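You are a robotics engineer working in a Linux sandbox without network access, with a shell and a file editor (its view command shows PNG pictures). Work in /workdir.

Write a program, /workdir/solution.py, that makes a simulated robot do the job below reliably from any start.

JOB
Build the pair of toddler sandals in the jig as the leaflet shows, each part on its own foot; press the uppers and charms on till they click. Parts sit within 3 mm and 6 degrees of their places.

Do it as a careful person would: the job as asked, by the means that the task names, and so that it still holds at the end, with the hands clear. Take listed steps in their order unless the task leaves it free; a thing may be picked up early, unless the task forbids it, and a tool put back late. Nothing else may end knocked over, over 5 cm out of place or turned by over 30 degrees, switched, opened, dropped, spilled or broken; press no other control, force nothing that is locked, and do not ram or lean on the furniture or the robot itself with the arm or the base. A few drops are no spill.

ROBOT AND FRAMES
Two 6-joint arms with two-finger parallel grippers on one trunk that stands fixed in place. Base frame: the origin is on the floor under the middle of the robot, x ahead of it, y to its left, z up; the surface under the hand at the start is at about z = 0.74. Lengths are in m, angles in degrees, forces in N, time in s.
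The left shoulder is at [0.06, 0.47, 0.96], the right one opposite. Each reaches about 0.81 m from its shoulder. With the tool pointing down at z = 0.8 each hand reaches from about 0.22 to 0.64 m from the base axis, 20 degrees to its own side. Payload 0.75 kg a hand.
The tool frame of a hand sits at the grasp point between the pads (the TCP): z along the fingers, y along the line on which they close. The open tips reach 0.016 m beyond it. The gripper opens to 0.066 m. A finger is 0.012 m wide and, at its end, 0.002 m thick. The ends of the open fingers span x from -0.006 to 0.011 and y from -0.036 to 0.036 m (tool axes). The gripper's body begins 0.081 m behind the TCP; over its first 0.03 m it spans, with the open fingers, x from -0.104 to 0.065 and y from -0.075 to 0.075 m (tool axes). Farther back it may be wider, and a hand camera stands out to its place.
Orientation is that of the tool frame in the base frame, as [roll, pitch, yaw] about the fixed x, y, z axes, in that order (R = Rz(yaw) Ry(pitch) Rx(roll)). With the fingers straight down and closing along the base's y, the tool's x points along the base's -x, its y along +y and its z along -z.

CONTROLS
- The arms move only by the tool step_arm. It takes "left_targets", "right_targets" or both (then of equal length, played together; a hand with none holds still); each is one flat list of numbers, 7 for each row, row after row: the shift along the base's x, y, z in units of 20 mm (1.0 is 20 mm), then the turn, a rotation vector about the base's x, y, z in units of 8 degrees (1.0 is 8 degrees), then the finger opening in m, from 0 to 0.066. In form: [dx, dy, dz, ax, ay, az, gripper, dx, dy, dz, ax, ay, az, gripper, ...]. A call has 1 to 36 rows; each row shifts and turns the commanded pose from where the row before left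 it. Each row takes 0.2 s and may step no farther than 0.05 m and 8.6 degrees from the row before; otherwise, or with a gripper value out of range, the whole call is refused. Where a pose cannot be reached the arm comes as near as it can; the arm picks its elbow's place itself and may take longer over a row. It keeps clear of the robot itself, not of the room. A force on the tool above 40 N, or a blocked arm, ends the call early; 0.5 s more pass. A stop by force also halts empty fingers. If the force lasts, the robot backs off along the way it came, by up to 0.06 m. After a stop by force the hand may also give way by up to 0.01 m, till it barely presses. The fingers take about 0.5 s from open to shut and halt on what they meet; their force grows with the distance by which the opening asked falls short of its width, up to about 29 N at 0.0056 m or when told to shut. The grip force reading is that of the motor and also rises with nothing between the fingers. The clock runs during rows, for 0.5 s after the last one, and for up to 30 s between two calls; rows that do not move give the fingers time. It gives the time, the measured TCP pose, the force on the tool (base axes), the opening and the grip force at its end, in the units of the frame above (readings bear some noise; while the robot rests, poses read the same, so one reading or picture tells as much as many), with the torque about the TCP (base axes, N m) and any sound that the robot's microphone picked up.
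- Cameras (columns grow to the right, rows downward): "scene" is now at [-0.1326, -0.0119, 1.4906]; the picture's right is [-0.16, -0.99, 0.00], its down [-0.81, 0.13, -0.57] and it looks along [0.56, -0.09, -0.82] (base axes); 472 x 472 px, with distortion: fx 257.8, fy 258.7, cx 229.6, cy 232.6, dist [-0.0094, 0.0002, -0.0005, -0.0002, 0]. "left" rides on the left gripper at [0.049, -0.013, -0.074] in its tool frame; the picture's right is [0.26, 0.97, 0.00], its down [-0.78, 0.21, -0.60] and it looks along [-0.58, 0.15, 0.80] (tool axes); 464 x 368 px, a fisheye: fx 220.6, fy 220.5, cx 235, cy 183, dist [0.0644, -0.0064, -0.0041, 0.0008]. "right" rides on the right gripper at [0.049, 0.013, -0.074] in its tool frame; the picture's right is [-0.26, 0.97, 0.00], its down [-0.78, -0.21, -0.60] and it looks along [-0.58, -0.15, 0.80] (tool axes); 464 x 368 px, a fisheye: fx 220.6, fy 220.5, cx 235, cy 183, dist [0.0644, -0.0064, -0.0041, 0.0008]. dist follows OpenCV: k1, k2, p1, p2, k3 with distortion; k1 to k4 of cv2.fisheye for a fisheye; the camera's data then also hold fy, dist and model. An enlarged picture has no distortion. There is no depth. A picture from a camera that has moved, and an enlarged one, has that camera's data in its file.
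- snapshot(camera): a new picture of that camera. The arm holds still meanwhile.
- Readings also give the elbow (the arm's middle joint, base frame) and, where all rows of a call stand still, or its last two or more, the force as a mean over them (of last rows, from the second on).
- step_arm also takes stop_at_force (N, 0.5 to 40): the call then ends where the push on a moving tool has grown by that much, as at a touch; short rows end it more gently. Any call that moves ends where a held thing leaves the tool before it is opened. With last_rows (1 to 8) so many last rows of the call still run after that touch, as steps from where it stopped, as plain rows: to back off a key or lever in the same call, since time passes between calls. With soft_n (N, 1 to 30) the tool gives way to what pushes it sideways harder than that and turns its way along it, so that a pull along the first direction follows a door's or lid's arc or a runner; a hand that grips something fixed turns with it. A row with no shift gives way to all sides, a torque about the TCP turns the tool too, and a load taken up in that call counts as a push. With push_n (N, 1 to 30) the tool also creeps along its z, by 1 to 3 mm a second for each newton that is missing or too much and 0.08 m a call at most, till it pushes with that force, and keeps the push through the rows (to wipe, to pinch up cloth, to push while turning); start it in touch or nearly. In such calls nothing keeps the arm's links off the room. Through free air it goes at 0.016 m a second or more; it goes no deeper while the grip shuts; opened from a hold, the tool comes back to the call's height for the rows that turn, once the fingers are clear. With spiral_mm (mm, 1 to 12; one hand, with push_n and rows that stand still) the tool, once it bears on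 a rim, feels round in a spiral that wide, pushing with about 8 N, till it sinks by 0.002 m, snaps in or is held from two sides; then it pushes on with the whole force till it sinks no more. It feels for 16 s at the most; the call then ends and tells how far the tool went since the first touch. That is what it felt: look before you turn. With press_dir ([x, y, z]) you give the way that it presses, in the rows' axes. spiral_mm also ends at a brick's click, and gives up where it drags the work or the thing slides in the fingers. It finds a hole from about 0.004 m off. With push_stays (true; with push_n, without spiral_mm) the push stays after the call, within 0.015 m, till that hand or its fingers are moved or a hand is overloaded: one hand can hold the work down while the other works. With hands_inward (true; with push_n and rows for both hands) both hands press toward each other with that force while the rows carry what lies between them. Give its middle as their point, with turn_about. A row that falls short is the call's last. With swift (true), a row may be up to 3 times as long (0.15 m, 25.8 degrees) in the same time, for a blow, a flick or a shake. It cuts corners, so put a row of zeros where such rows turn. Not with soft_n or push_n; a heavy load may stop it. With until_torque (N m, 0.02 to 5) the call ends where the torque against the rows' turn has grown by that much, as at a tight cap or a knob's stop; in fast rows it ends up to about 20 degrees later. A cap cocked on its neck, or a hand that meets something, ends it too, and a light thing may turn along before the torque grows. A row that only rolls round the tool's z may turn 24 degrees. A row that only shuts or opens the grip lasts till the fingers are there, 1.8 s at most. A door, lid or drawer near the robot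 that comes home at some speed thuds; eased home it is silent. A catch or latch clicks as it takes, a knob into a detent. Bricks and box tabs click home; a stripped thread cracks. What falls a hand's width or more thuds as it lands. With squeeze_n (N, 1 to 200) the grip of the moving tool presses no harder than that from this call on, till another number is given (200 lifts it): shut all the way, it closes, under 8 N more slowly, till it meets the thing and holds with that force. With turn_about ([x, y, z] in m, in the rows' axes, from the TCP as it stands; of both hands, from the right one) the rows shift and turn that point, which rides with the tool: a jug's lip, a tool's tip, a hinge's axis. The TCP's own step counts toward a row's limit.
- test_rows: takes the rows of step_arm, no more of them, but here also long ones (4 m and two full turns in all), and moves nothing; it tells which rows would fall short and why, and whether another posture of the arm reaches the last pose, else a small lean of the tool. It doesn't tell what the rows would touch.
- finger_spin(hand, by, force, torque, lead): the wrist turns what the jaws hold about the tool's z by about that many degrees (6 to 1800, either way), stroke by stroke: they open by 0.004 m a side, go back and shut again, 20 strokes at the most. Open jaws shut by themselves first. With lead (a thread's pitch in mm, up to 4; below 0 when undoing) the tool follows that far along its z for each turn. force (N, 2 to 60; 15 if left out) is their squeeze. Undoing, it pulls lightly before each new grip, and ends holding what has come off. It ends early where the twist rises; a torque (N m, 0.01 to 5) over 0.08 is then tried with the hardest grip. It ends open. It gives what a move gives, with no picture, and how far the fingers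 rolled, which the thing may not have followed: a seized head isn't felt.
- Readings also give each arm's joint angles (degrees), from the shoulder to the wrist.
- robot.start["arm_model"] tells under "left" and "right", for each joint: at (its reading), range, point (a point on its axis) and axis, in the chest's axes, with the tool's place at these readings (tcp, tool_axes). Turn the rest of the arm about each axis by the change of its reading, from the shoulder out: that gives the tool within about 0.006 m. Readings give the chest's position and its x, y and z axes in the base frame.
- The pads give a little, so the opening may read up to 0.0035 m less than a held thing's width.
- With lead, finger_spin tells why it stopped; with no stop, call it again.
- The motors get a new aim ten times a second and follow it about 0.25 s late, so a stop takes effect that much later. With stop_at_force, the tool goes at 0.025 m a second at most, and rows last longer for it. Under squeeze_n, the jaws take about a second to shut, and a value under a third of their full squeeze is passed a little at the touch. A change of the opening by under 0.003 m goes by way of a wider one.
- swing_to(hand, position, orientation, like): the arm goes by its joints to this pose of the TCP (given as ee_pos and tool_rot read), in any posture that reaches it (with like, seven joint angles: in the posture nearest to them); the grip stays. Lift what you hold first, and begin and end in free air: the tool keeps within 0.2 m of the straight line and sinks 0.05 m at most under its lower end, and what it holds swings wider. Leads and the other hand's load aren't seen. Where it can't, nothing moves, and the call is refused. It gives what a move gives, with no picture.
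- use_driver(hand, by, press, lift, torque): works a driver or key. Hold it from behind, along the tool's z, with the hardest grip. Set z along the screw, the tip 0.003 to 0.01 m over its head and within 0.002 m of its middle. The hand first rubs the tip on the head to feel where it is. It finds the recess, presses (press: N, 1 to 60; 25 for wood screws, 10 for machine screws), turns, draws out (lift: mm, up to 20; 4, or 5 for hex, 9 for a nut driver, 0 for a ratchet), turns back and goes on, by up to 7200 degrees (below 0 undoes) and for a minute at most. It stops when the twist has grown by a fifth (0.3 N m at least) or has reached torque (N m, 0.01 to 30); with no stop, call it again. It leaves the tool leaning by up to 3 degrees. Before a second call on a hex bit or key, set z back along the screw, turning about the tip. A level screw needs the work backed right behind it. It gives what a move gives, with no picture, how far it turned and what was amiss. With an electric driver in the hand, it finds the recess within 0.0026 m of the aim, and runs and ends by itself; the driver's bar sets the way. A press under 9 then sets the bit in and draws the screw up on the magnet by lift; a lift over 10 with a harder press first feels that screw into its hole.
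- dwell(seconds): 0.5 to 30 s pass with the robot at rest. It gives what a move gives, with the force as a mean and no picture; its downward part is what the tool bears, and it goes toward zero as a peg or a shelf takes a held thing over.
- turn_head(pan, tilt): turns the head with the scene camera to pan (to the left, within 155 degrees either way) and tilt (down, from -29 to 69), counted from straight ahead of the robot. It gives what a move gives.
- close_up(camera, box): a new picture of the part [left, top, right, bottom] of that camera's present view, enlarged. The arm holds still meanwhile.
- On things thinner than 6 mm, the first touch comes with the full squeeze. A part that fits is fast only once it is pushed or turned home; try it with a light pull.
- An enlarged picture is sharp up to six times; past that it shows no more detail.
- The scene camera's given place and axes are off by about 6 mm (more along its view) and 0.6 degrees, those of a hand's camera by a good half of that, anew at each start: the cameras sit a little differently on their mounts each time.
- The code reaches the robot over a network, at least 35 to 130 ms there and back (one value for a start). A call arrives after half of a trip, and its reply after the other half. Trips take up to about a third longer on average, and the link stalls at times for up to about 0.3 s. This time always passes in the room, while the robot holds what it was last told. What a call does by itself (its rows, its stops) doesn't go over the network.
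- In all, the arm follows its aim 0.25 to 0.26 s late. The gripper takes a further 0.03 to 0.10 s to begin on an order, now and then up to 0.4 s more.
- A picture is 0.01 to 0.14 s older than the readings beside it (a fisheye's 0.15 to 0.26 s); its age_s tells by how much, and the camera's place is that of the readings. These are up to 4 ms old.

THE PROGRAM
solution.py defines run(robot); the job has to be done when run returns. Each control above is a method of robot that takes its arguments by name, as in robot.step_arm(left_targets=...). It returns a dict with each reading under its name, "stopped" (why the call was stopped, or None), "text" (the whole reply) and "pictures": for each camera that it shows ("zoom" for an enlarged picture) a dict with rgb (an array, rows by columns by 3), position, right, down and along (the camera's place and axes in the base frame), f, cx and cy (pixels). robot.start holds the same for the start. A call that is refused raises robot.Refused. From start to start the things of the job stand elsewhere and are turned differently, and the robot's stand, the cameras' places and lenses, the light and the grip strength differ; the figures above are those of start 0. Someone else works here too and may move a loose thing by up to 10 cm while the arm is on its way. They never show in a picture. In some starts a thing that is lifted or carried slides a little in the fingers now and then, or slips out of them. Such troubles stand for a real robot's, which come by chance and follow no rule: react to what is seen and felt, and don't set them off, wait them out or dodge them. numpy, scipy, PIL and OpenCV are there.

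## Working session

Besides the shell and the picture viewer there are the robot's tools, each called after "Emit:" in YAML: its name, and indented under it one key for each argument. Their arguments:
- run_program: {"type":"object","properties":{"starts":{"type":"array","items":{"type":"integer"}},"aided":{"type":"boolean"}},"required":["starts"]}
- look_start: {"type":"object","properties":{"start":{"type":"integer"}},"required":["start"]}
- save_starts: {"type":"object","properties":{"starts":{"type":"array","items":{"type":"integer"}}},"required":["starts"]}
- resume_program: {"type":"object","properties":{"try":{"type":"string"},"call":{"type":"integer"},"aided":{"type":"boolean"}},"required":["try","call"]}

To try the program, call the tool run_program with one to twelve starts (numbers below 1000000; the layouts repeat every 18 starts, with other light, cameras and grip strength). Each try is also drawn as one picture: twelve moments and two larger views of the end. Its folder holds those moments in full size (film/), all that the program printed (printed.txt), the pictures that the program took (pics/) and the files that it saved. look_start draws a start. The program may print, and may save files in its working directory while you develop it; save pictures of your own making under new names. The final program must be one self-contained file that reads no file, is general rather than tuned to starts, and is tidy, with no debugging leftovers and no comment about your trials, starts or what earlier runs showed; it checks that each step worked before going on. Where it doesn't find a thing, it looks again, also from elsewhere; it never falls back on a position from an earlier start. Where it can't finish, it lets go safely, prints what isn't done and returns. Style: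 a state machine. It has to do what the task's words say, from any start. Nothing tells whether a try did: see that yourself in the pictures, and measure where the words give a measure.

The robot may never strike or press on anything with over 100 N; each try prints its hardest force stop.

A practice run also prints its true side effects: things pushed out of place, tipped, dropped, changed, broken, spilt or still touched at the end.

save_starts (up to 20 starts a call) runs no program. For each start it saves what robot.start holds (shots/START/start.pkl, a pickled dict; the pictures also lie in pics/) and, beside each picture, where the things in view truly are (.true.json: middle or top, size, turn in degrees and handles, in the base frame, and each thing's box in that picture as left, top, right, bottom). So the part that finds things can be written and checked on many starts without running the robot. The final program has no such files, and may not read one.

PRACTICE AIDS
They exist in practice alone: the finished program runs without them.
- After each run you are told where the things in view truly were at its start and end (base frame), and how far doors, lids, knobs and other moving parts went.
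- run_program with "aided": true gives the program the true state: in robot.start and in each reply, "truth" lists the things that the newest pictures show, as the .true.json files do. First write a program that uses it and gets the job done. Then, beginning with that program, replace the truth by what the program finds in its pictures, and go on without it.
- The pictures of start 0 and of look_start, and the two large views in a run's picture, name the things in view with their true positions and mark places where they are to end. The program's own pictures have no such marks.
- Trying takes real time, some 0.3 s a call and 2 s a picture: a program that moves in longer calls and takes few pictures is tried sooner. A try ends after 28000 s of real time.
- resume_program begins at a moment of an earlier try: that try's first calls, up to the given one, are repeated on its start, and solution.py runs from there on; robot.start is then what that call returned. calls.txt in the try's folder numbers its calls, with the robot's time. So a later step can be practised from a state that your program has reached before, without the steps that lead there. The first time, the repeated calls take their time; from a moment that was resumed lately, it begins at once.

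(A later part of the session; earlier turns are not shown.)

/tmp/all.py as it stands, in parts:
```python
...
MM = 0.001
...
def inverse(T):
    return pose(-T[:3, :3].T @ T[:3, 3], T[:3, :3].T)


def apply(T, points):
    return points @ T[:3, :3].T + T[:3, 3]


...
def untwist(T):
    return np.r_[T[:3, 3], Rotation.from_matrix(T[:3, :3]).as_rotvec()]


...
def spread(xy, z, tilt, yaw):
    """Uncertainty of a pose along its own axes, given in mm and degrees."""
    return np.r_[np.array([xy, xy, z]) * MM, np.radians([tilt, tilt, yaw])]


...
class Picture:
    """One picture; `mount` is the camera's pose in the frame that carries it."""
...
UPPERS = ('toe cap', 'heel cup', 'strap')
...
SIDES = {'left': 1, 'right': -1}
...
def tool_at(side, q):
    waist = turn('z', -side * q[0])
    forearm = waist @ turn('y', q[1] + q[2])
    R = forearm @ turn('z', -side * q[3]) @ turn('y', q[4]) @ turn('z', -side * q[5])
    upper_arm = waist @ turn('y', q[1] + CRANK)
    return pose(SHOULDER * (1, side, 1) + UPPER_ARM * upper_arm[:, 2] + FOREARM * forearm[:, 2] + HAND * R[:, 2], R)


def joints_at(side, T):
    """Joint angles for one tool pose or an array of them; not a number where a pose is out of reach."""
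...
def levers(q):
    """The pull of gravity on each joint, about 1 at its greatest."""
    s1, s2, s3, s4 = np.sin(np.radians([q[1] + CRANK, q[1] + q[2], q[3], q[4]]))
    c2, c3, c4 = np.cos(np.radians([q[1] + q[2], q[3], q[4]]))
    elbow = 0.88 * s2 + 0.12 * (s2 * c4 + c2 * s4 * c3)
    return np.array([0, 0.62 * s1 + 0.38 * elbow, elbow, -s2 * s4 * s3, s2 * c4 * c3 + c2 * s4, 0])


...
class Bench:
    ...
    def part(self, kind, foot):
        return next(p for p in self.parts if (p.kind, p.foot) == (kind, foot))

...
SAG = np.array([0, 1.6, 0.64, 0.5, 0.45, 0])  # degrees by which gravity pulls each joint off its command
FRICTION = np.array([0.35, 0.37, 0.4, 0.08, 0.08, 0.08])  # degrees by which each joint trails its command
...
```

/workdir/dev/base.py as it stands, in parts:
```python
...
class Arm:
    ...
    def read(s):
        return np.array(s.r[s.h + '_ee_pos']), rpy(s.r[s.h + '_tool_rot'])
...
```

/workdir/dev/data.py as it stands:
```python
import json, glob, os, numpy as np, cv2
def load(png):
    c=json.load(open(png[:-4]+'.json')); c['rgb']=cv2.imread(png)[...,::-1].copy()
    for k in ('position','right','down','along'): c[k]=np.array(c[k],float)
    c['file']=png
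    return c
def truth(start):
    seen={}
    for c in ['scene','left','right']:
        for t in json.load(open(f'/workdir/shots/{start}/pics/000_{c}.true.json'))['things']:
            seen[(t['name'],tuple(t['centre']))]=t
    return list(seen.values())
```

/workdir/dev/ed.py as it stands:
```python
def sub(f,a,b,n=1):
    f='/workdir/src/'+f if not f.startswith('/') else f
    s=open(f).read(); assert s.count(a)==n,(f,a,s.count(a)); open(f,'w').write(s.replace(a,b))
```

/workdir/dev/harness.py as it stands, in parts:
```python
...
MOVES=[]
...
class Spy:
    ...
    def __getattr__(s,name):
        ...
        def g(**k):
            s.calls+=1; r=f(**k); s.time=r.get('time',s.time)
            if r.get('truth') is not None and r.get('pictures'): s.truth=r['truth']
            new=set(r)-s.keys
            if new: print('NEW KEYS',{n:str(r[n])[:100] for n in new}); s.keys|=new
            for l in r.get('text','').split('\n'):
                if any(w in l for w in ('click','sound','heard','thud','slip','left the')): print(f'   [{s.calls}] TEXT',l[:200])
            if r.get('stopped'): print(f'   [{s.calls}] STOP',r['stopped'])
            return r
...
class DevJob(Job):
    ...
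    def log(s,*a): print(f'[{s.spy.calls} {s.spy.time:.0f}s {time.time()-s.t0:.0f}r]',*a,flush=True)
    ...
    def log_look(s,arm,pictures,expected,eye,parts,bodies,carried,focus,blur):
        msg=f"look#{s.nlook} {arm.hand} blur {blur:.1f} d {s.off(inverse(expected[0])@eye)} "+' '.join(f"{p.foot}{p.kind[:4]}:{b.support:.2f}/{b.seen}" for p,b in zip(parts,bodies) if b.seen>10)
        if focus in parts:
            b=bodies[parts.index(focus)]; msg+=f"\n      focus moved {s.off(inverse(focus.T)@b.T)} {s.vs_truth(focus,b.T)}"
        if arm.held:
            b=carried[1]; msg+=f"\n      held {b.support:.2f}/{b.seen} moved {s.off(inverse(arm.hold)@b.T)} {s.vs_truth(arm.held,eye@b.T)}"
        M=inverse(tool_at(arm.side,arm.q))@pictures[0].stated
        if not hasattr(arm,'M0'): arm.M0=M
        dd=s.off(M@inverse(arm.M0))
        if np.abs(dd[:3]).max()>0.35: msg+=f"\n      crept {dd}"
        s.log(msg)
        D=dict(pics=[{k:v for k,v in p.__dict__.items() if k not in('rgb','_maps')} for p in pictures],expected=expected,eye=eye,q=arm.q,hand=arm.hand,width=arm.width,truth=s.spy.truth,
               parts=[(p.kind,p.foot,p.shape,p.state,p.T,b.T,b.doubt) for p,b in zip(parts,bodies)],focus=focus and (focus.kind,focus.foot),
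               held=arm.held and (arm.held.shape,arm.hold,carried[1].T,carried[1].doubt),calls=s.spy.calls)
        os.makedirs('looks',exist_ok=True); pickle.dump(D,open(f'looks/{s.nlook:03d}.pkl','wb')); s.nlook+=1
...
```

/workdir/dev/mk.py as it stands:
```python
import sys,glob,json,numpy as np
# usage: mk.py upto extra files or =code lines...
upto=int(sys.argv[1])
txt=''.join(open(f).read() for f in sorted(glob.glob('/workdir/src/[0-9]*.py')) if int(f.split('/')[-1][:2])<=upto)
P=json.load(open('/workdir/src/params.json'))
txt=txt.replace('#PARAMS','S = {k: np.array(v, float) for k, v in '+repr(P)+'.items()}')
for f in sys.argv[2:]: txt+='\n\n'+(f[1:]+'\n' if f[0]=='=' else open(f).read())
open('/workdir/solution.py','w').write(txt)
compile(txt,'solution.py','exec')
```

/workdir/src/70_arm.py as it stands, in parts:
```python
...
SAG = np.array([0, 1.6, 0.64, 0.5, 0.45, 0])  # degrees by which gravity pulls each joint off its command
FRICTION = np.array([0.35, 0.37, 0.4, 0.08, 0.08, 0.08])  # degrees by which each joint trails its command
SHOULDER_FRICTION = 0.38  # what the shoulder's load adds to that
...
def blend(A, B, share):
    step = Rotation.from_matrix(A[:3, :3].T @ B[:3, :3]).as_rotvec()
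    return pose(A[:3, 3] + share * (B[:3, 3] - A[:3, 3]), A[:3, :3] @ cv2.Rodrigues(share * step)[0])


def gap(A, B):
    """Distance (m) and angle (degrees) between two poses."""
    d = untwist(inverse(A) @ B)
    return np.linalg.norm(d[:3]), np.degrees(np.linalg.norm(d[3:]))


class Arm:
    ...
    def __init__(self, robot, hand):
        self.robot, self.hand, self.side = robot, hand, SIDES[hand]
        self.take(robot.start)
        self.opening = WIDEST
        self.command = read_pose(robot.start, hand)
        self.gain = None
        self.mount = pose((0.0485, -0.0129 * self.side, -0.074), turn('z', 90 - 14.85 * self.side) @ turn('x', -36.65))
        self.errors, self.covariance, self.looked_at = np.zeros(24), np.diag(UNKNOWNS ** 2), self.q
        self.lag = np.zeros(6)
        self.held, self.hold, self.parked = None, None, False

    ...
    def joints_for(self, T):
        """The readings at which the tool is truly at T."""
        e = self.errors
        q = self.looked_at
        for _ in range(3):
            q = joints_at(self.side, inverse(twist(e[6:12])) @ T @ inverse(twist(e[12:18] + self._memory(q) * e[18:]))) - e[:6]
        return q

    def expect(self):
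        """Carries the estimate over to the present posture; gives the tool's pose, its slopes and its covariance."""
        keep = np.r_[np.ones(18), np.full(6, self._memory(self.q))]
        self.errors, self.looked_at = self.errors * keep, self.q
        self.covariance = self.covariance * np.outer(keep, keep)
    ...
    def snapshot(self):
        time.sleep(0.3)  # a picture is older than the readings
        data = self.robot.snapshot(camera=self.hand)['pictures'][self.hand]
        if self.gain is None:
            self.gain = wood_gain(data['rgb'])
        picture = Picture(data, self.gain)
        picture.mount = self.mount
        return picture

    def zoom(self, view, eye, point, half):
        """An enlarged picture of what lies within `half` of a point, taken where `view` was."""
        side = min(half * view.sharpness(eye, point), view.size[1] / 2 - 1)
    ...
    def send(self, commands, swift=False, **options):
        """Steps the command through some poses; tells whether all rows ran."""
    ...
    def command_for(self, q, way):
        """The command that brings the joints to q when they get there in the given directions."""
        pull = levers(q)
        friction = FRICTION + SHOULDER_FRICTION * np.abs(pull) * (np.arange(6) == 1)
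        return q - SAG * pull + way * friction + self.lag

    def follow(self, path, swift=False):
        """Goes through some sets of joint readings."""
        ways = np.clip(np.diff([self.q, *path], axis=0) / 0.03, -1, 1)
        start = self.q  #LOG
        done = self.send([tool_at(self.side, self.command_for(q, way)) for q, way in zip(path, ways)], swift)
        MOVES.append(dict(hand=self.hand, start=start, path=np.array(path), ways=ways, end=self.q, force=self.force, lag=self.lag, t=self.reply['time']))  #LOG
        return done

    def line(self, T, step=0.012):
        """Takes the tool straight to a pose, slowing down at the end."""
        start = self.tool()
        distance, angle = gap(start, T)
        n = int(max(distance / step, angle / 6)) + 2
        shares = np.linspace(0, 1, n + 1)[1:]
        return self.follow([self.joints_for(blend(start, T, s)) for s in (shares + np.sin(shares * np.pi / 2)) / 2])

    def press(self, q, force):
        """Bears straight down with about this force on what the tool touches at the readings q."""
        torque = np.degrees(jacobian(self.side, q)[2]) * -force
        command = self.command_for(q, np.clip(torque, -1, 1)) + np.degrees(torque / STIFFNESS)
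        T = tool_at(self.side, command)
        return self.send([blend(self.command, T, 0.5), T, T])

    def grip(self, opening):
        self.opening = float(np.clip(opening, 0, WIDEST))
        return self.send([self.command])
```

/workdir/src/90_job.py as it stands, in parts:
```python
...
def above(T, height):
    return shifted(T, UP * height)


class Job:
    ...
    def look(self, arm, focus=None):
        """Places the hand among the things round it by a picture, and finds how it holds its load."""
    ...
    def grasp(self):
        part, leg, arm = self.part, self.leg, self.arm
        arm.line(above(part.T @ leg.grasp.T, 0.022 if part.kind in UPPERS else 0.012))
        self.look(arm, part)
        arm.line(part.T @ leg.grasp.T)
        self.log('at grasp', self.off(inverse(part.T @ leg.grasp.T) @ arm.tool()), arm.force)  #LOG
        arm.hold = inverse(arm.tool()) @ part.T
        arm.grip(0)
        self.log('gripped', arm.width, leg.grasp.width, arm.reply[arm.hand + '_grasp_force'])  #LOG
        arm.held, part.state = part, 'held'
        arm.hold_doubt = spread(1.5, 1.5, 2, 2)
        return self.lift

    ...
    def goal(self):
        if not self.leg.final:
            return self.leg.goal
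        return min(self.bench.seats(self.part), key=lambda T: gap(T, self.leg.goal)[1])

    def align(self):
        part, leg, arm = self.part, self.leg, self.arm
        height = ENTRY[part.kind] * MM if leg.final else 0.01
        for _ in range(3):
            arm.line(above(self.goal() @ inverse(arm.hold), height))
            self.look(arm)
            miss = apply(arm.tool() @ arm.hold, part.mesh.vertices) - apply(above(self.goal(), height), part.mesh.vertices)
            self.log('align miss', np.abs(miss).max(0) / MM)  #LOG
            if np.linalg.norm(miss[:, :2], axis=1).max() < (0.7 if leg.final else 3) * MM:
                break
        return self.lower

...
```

View /tmp/a.png

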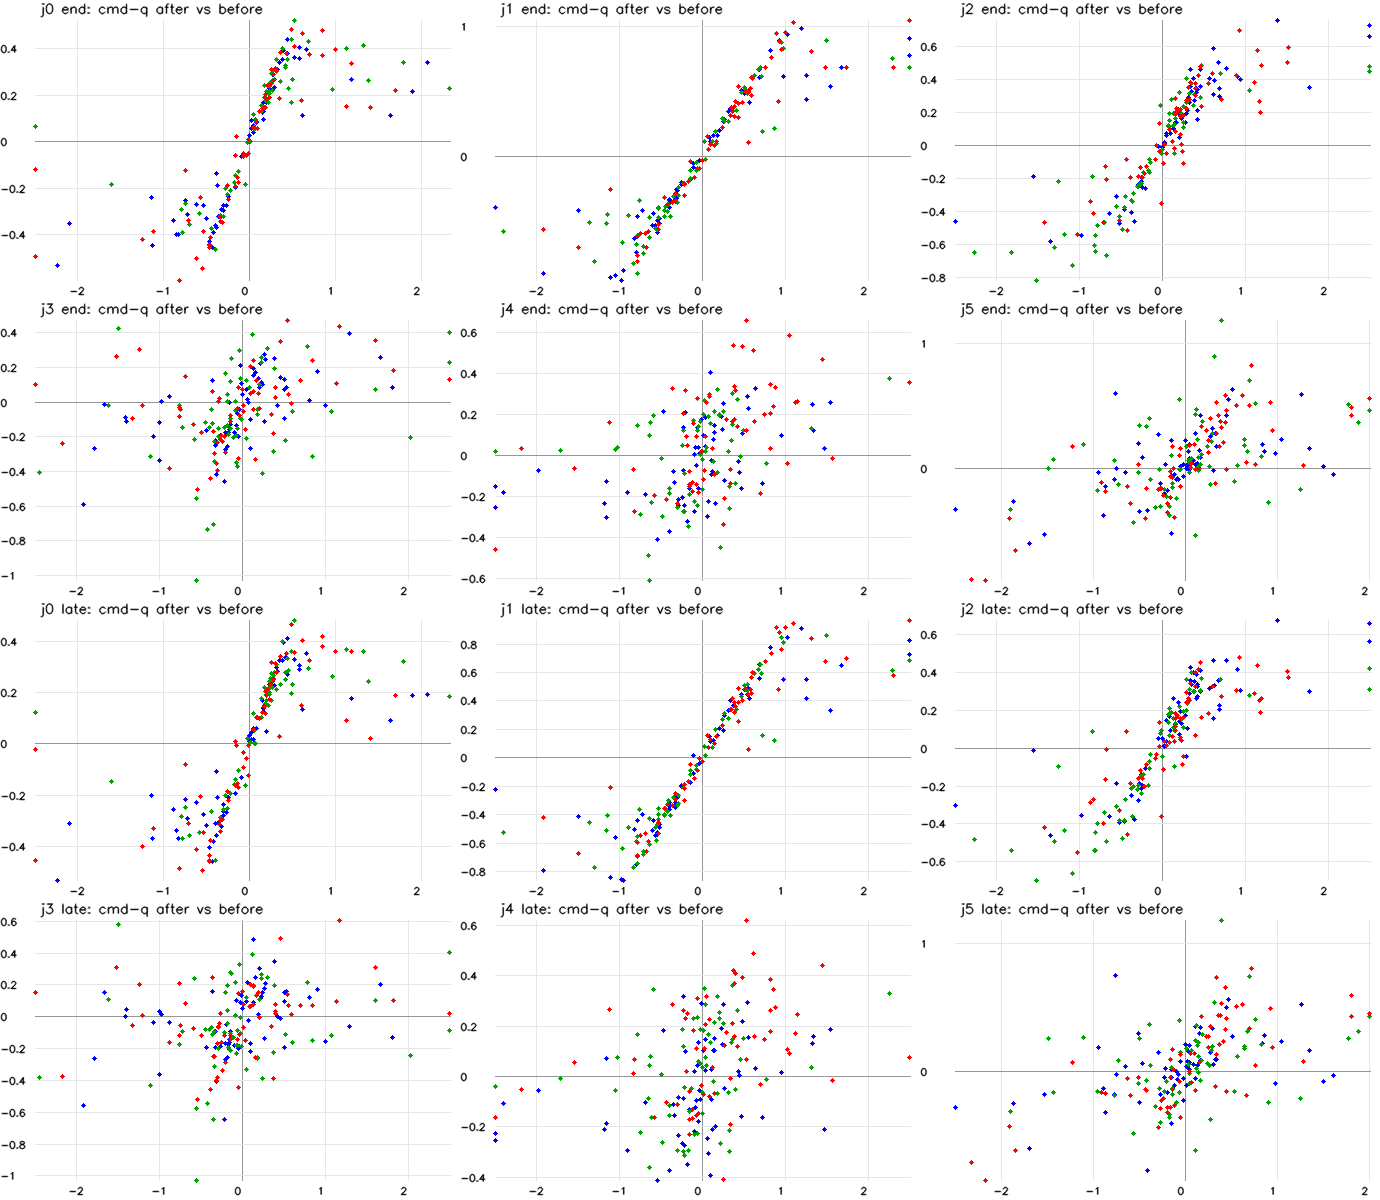

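```bash
cd /workdir; cat > /tmp/an.py <<'E'
exec(open('/workdir/dev/lib.py').read())
np.set_printoptions(precision=2,suppress=True,linewidth=220)
L=pickle.load(open(f'/workdir/runs/012_start0/log.pkl','rb')); sd=SIDES[L[0]['hand']]
off=lambda A,B: np.r_[(B-A)[:3,3]*1000,np.degrees(untwist(B@inverse(A))[3:])]
for a,b in list(zip(L[:-1],L[1:]))[:20]:
    q0=a['r'][2][1]; c=b['cmd']+SAG*levers(q0); q=[r[1] for r in b['r']]
    print(b['n'],'dc',b['cmd']-a['cmd'],'dq',q[0]-q0,'|',q[1]-q[0],'|',q[2]-q[1],'res',c-q[2], off(tool_at(sd,q[1]),tool_at(sd,q[2]))[:3])
Q=np.array([r[1] for l in L for r in l['r']])
for j in range(6):
    per=np.arange(0.04,0.3,0.00005); p=np.abs(np.exp(2j*np.pi*Q[:,j][:,None]/per).mean(0)); print(j,per[p.argmax()],p.max())
E
python3 /tmp/an.py
```

```text
3 dc [ 0.1  -0.02  0.14 -0.08 -0.13  0.11] dq [ 0.01 -0.01  0.03 -0.   -0.01  0.01] | [ 0.01  0.01 -0.01 -0.    0.01  0.01] | [ 0.   -0.01 -0.01  0.    0.01 -0.  ] res [ 0.33  0.11  0.09 -0.15  0.02  0.06] [-0.  -0.   0.1]
1 dc [-1.18 -1.22  2.78 -1.27  1.52  0.27] dq [-0.45 -0.17  2.21 -1.32  1.29  0.15] | [-0.04 -0.08  0.09 -0.1   0.07  0.1 ] | [-0.01 -0.01  0.    0.    0.   -0.02] res [-0.34 -0.84  0.56  0.    0.19  0.1 ] [ 0.1 -0.1  0.1]
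1 dc [ 0.1  -0.13  0.06 -0.17  0.09 -0.08] dq [-0.01 -0.03  0.03  0.   -0.01 -0.01] | [-0.01 -0.07  0.14 -0.01 -0.06  0.01] | [-0.01 -0.03 -0.01  0.01  0.03 -0.03] res [-0.21 -0.86  0.46 -0.16  0.29  0.04] [ 0.1 -0.1  0.3]
3 dc [-1.89 -1.06  0.    0.62 -0.02  0.79] dq [-1.74 -1.01  0.1   0.32  0.39  0.64] | [-0.02 -0.11  0.1   0.15 -0.11  0.01] | [-0.02 -0.   -0.04  0.01  0.03 -0.04] res [-0.31 -0.79  0.3  -0.01 -0.05  0.22] [ 0.2 -0.1  0.2]
3 dc [-0.11  0.   -0.67  0.25  0.59 -0.21] dq [-0.03 -0.05  0.03  0.14  0.32 -0.02] | [ 0.01 -0.03  0.   -0.08 -0.04  0.04] | [-0.02  0.03 -0.16  0.02  0.12 -0.06] res [-0.38 -0.75 -0.25  0.15  0.15  0.04] [0.3 0.1 0.5]
3 dc [ 0.    1.77  0.67 -1.94 -3.27  0.12] dq [-0.01  0.08  0.21 -1.51 -2.97  0.08] | [-0.02  0.    0.08 -0.01 -0.08  0.  ] | [ 0.01  0.09 -0.14  0.    0.19 -0.01] res [-0.36  0.85  0.27 -0.26 -0.26  0.09] [-0.1 -0.1 -0.3]
3 dc [ 0.    1.78  0.    1.15 -1.74 -1.96] dq [-0.03  1.85  0.14  0.72 -1.9  -1.61] | [-0.    0.04 -0.06  0.    0.02 -0.01] | [-0.01  0.01  0.02 -0.   -0.03 -0.01] res [-0.31  0.73  0.17  0.17 -0.06 -0.25] [ 0.1 -0.1 -0.2]
3 dc [ 0.    1.92 -1.14 -0.6   0.    0.7 ] dq [-0.03  1.76 -0.43 -0.28 -0.19  0.02] | [-0.02  0.04 -0.09  0.02  0.04 -0.04] | [-0.01  0.04 -0.1   0.01  0.05 -0.03] res [-0.24  0.83 -0.35 -0.19  0.04  0.5 ] [0.2 0.1 0.1]
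1 dc [ 0.4   0.35  0.02  0.12  0.   -0.77] dq [-0.01  0.21  0.12  0.06 -0.15 -0.16] | [ 0.    0.12 -0.17 -0.14  0.15 -0.03] | [ 0.03 -0.04  0.09 -0.09 -0.11  0.09] res [ 0.14  0.91 -0.38  0.1   0.15 -0.18] [-0.   0.1  0.1]
1 dc [ 0.17  0.02 -0.07 -0.16  0.    0.08] dq [-0.    0.03 -0.07  0.01  0.03 -0.01] | [ 0.01  0.01 -0.   -0.01 -0.    0.02] | [-0.   -0.    0.    0.03 -0.03 -0.11] res [ 0.3   0.88 -0.39 -0.08  0.15  0.  ] [0.  0.1 0. ]
1 dc [ 0.23 -0.07  0.42  0.21  0.    0.12] dq [ 0.17  0.    0.02 -0.02  0.    0.08] | [ 0.01  0.05 -0.07  0.08  0.1  -0.04] | [ 0.02 -0.01  0.07 -0.02 -0.06  0.04] res [0.33 0.77 0.01 0.09 0.1  0.05] [-0.2 -0.  -0.3]
3 dc [-0.12 -0.09  0.01 -0.29  0.03 -0.01] dq [-0.    0.02  0.01  0.07  0.05 -0.04] | [0. 0. 0. 0. 0. 0.] | [ 0.    0.02  0.01 -0.   -0.02  0.01] res [ 0.21  0.66  0.01 -0.27  0.1   0.07] [-0.  -0.  -0.2]
3 dc [-0.68  0.32  0.12 -0.73 -0.03 -0.13] dq [-0.04  0.36  0.03 -0.66  0.29 -0.07] | [-0.02  0.02 -0.06  0.01  0.03 -0.03] | [-0.01  0.04 -0.1   0.01  0.05 -0.03] res [-0.4   0.55  0.26 -0.36 -0.31  0.08] [0.2 0.1 0.1]
1 dc [0.24 0.   0.64 0.   0.96 1.41] dq [-0.02  0.06  0.49 -0.48  0.31  1.48] | [ 0.    0.01 -0.04 -0.03  0.34  0.08] | [-0.01 -0.    0.04 -0.01 -0.04  0.01] res [-0.14  0.48  0.41  0.16  0.03 -0.08] [ 0.  -0.1 -0.2]
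3 dc [ 0.05 -0.01  0.    0.23 -0.05  0.08] dq [-0.03 -0.03  0.09  0.14 -0.03  0.  ] | [ 0.07  0.05 -0.08 -0.09  0.11  0.1 ] | [ 0.    0.01  0.   -0.   -0.01  0.  ] res [-0.13  0.44  0.39  0.35 -0.09 -0.11] [ 0.   0.  -0.1]
3 dc [ 0.16 -0.84  0.    0.16  1.55 -3.56] dq [-0.03 -0.06  0.12  0.43  1.43 -3.34] | [ 0.03  0.02 -0.03 -0.09  0.2  -0.04] | [ 0.01  0.   -0.04  0.01  0.04 -0.01] res [ 0.02 -0.36  0.35  0.15 -0.21 -0.28] [0.  0.1 0.2]
1 dc [0.22 0.03 0.   0.12 0.07 0.21] dq [ 0.01 -0.02  0.02 -0.    0.    0.01] | [ 0.01  0.   -0.04  0.01  0.04 -0.01] | [-0.01 -0.03  0.04  0.09 -0.07 -0.05] res [ 0.23 -0.28  0.33  0.18 -0.13 -0.02] [-0.1  0.2  0.1]
3 dc [ 0.04 -0.27  0.   -0.02  0.19  0.  ] dq [-0.02  0.04 -0.13 -0.01  0.36 -0.06] | [ 0.02 -0.06  0.09 -0.08 -0.1   0.08] | [ 0.02  0.01 -0.05  0.    0.05  0.01] res [ 0.24 -0.54  0.43  0.25 -0.25 -0.05] [-0.1  0.2  0.2]
1 dc [-0.2  -0.   -0.   -0.18  0.35 -0.1 ] dq [-0.03 -0.05  0.26  0.07 -0.31 -0.1 ] | [ 0.    0.   -0.05  0.    0.72  0.02] | [ 0.    0.03 -0.11  0.01  0.08 -0.02] res [ 0.06 -0.52  0.33 -0.02 -0.39 -0.05] [0.1 0.2 0.3]
1 dc [ 0.6  -0.43  0.   -0.31  0.3   0.08] dq [ 0.27 -0.08  0.07 -0.08  0.18 -0.1 ] | [ 0.05 -0.06  0.07 -0.07 -0.1   0.01] | [-0.01  0.04 -0.1   0.01  0.05 -0.03] res [ 0.35 -0.86  0.29 -0.19 -0.22  0.16] [0.2 0.1 0.1]
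0 0.29135000000000716 0.3276980190708454
1 0.2953500000000073 0.321056463866637
2 0.2778500000000068 0.22614662340172492
3 0.13595000000000276 0.23591172893224743
4 0.06195000000000063 0.2086890849254303
5 0.2563500000000062 0.21966706691574844
```

```bash
cd /workdir; cat > /tmp/an.py <<'E'
exec(open('/workdir/dev/lib.py').read())
from scipy.optimize import least_squares
np.set_printoptions(precision=2,suppress=True,linewidth=220)
off=lambda A,B: np.r_[(B-A)[:3,3]*1000,np.degrees(untwist(B@inverse(A))[3:])]
for s in range(3):
  L=pickle.load(open(f'/workdir/runs/012_start{s}/log.pkl','rb')); sd=SIDES[L[0]['hand']]
  P=[(a,b) for a,b in zip(L[:-1],L[1:]) if not b['first']]
  def res(x,k=2,P=P,joint=False):
    out=[]
    for a,b in P:
        q0=a['r'][2][1]; lv=levers(q0); c=b['cmd']+x[6:12]*lv; band=x[:6]+0.38*abs(lv[1])*(np.arange(6)==1)
        q=np.clip(q0,c-band,c+band); q=q+x[12]*(c-q)
        out.append(b['r'][k][1]-q if joint else off(tool_at(sd,q),tool_at(sd,b['r'][k][1])))
    return np.array(out)
  x0=np.r_[FRICTION,SAG,0]
  rms=lambda r:np.sqrt((r**2).mean(0))
  print(s,'now',rms(res(x0)),'end',rms(res(x0,0)))
  f=least_squares(lambda x:np.r_[(res(x)*[1,1,1,1.5,1.5,1.5]).ravel(),(x-x0)*0.5],x0,loss='soft_l1',f_scale=0.5); print('  fit',f.x,rms(res(f.x)),'joint',rms(res(f.x,joint=True)))
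  for n in (1,3):
    for big in (0,1):
        Q=[(a,b) for a,b in P if b['n']==n and (np.abs(b['cmd']-a['cmd']).max()>0.8)==big]; print('    n',n,'big',big,len(Q),rms(res(f.x,2,Q)),rms(res(f.x,0,Q)))
  print(np.corrcoef(res(f.x,joint=True).T))
E
python3 /tmp/an.py
```

```text
0 now [0.7  0.64 0.81 0.15 0.15 0.16] end [0.65 0.55 0.92 0.15 0.16 0.17]
  fit [ 0.35  0.48  0.31  0.17  0.07  0.19 -0.    1.63  0.52  0.46  0.73  0.    0.08] [0.64 0.52 0.6  0.13 0.15 0.15] joint [0.08 0.08 0.12 0.18 0.17 0.22]
    n 1 big 0 19 [0.52 0.55 0.56 0.15 0.14 0.14] [0.59 0.55 0.74 0.14 0.13 0.15]
    n 1 big 1 14 [0.84 0.62 0.72 0.12 0.16 0.14] [0.87 0.74 0.92 0.14 0.2  0.15]
    n 3 big 0 16 [0.46 0.52 0.43 0.1  0.14 0.19] [0.64 0.46 0.59 0.1  0.14 0.19]
    n 3 big 1 14 [0.73 0.33 0.69 0.12 0.15 0.15] [0.89 0.53 0.94 0.15 0.16 0.18]
[[ 1.    0.17  0.05 -0.23 -0.09  0.3 ]
 [ 0.17  1.   -0.47 -0.05  0.27 -0.01]
 [ 0.05 -0.47  1.    0.03 -0.51  0.06]
 [-0.23 -0.05  0.03  1.    0.02 -0.73]
 [-0.09  0.27 -0.51  0.02  1.   -0.06]
 [ 0.3  -0.01  0.06 -0.73 -0.06  1.  ]]
1 now [0.76 0.71 0.79 0.18 0.14 0.16] end [0.82 0.69 0.9  0.18 0.17 0.16]
  fit [0.32 0.54 0.48 0.12 0.11 0.14 0.   1.5  0.66 0.91 0.41 0.   0.1 ] [0.64 0.6  0.6  0.17 0.14 0.15] joint [0.08 0.11 0.12 0.27 0.18 0.28]
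    n 1 big 0 22 [0.44 0.5  0.37 0.14 0.13 0.13] [0.44 0.6  0.59 0.16 0.16 0.13]
    n 1 big 1 7 [1.41 0.89 1.21 0.16 0.15 0.23] [1.49 0.95 1.4  0.14 0.22 0.24]
    n 3 big 0 19 [0.54 0.56 0.45 0.18 0.15 0.13] [0.6  0.6  0.64 0.19 0.15 0.13]
    n 3 big 1 15 [0.41 0.63 0.6  0.18 0.14 0.15] [0.5  0.68 0.78 0.17 0.16 0.17]
[[ 1.   -0.12  0.17 -0.37  0.09  0.3 ]
 [-0.12  1.   -0.42  0.11  0.06 -0.08]
 [ 0.17 -0.42  1.   -0.16 -0.5   0.09]
 [-0.37  0.11 -0.16  1.   -0.04 -0.84]
 [ 0.09  0.06 -0.5  -0.04  1.   -0.  ]
 [ 0.3  -0.08  0.09 -0.84 -0.    1.  ]]
2 now [0.56 0.64 0.86 0.16 0.16 0.18] end [0.61 0.65 0.86 0.17 0.18 0.2 ]
  fit [ 0.41  0.46  0.38  0.13  0.07  0.24  0.    1.5   0.68  0.7  -0.18  0.    0.12] [0.52 0.46 0.72 0.13 0.13 0.14] joint [0.11 0.1  0.13 0.21 0.19 0.24]
    n 1 big 0 17 [0.45 0.42 0.93 0.15 0.14 0.16] [0.7  0.44 0.98 0.16 0.18 0.16]
    n 1 big 1 14 [0.56 0.61 0.82 0.11 0.13 0.16] [0.81 0.73 1.06 0.15 0.22 0.18]
    n 3 big 0 23 [0.44 0.39 0.53 0.1  0.14 0.09] [0.41 0.45 0.65 0.12 0.16 0.11]
    n 3 big 1 9 [0.72 0.44 0.48 0.17 0.1  0.16] [0.89 0.45 0.55 0.16 0.12 0.2 ]
[[ 1.   -0.13 -0.07 -0.64 -0.    0.67]
 [-0.13  1.   -0.33  0.2   0.16 -0.14]
 [-0.07 -0.33  1.   -0.04 -0.67 -0.06]
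 [-0.64  0.2  -0.04  1.    0.04 -0.83]
 [-0.    0.16 -0.67  0.04  1.   -0.01]
 [ 0.67 -0.14 -0.06 -0.83 -0.01  1.  ]]
```

```bash
cd /workdir; python3 - <<'E'
exec(open('/workdir/dev/ed.py').read())
f='70_arm.py'
sub(f,"FRICTION = np.array([0.35, 0.37, 0.4, 0.08, 0.08, 0.08])","FRICTION = np.array([0.33, 0.42, 0.37, 0.1, 0.07, 0.15])")
sub(f,"        self.gain = None\n","        self.gain = None\n        self.stated_mount = inverse(self.command) @ Picture(robot.start['pictures'][hand]).stated\n")
sub(f,"""        picture.mount = self.mount
        return picture
""","""        picture.mount = self.mount
        self.q = joints_at(self.side, picture.stated @ inverse(self.stated_mount))
        MOVES.append(dict(hand=self.hand, late=self.q))  #LOG
        return picture
""")
sub(f,"time.sleep(0.3)","time.sleep(0.5)")
sub(f,"""        return self.follow([self.joints_for(blend(start, T, s)) for s in (shares + np.sin(shares * np.pi / 2)) / 2])
""","""        return self.follow([self.joints_for(blend(start, T, s)) for s in (shares + np.sin(shares * np.pi / 2)) / 2])

    def miss(self, T):
        \"\"\"How far the tool is off a pose; height counts half, and a degree counts as a millimetre.\"\"\"
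        tool = self.tool()
        return np.linalg.norm(np.r_[(T - tool)[:3, 3] * (1, 1, 0.5), gap(T, tool)[1] * MM])

    def settle(self, T, tolerance, step=0.012):
        \"\"\"Goes to a pose in free air, and corrects what the joints' friction leaves of the way.\"\"\"
        self.line(T, step)
        misses = [self.miss(T) / MM]  #LOG
        for _ in range(4):
            if self.miss(T) < tolerance:
                break
            self.lag = np.clip(self.lag + 0.4 * (self.joints_for(T) - self.q), -0.25, 0.25)
            self.line(T)
            misses.append(self.miss(T) / MM)  #LOG
        print('      settle', np.array(misses))  #LOG
""")
sub(f,"""        done = self.send([tool_at(self.side, self.command_for(q, way)) for q, way in zip(path, ways)], swift)
""","""        commands = [tool_at(self.side, self.command_for(q, way)) for q, way in zip(path, ways)]
        done = self.send(commands + commands[-1:], swift)
""")
f='90_job.py'
sub(f,"""        arm.line(above(part.T @ leg.grasp.T, 0.022 if part.kind in UPPERS else 0.012))
        self.look(arm, part)
        arm.line(part.T @ leg.grasp.T)
""","""        height = 0.022 if part.kind in UPPERS and leg.grasp.width > 0.01 else 0.012
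        arm.line(above(part.T @ leg.grasp.T, height))
        self.look(arm, part)
        if arm.miss(above(part.T @ leg.grasp.T, height)) > 1.2 * MM:
            arm.settle(above(part.T @ leg.grasp.T, height), 1.2 * MM)
        arm.settle(part.T @ leg.grasp.T, 1.2 * MM)
""")
sub(f,"""        arm.hold_doubt = spread(1.5, 1.5, 2, 2)
""","""        axes = block_diag(arm.hold[:3, :3].T, arm.hold[:3, :3].T)
        arm.hold_doubt = axes @ np.diag(np.r_[3 * MM, 0.7 * MM, 2 * MM, np.radians([1.5, 3, 2])] ** 2) @ axes.T
""")
sub(f,"""        for _ in range(3):
            arm.line(above(self.goal() @ inverse(arm.hold), height))
            self.look(arm)
            miss = apply(arm.tool() @ arm.hold, part.mesh.vertices) - apply(above(self.goal(), height), part.mesh.vertices)
            self.log('align miss', np.abs(miss).max(0) / MM)  #LOG
            if np.linalg.norm(miss[:, :2], axis=1).max() < (0.7 if leg.final else 3) * MM:
                break
""","""        arm.line(above(self.goal() @ inverse(arm.hold), height))
        if leg.final:
            self.look(arm)
            arm.settle(above(self.goal() @ inverse(arm.hold), height - 0.002), 0.6 * MM)
""")
sub('/workdir/dev/harness.py',"""        M=inverse(tool_at(arm.side,arm.q))@pictures[0].stated
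        if not hasattr(arm,'M0'): arm.M0=M
        dd=s.off(M@inverse(arm.M0))
        if np.abs(dd[:3]).max()>0.35: msg+=f"\\n      crept {dd}"
""","")
sub('/workdir/dev/harness.py',"new=set(r)-s.keys","new={k for k in set(r)-s.keys if 'times' not in k and 'joints allow' not in k and 'mean' not in k and k!='taken'}")
E
python3 dev/mk.py 99 dev/harness.py
```

```text
(no output)
```

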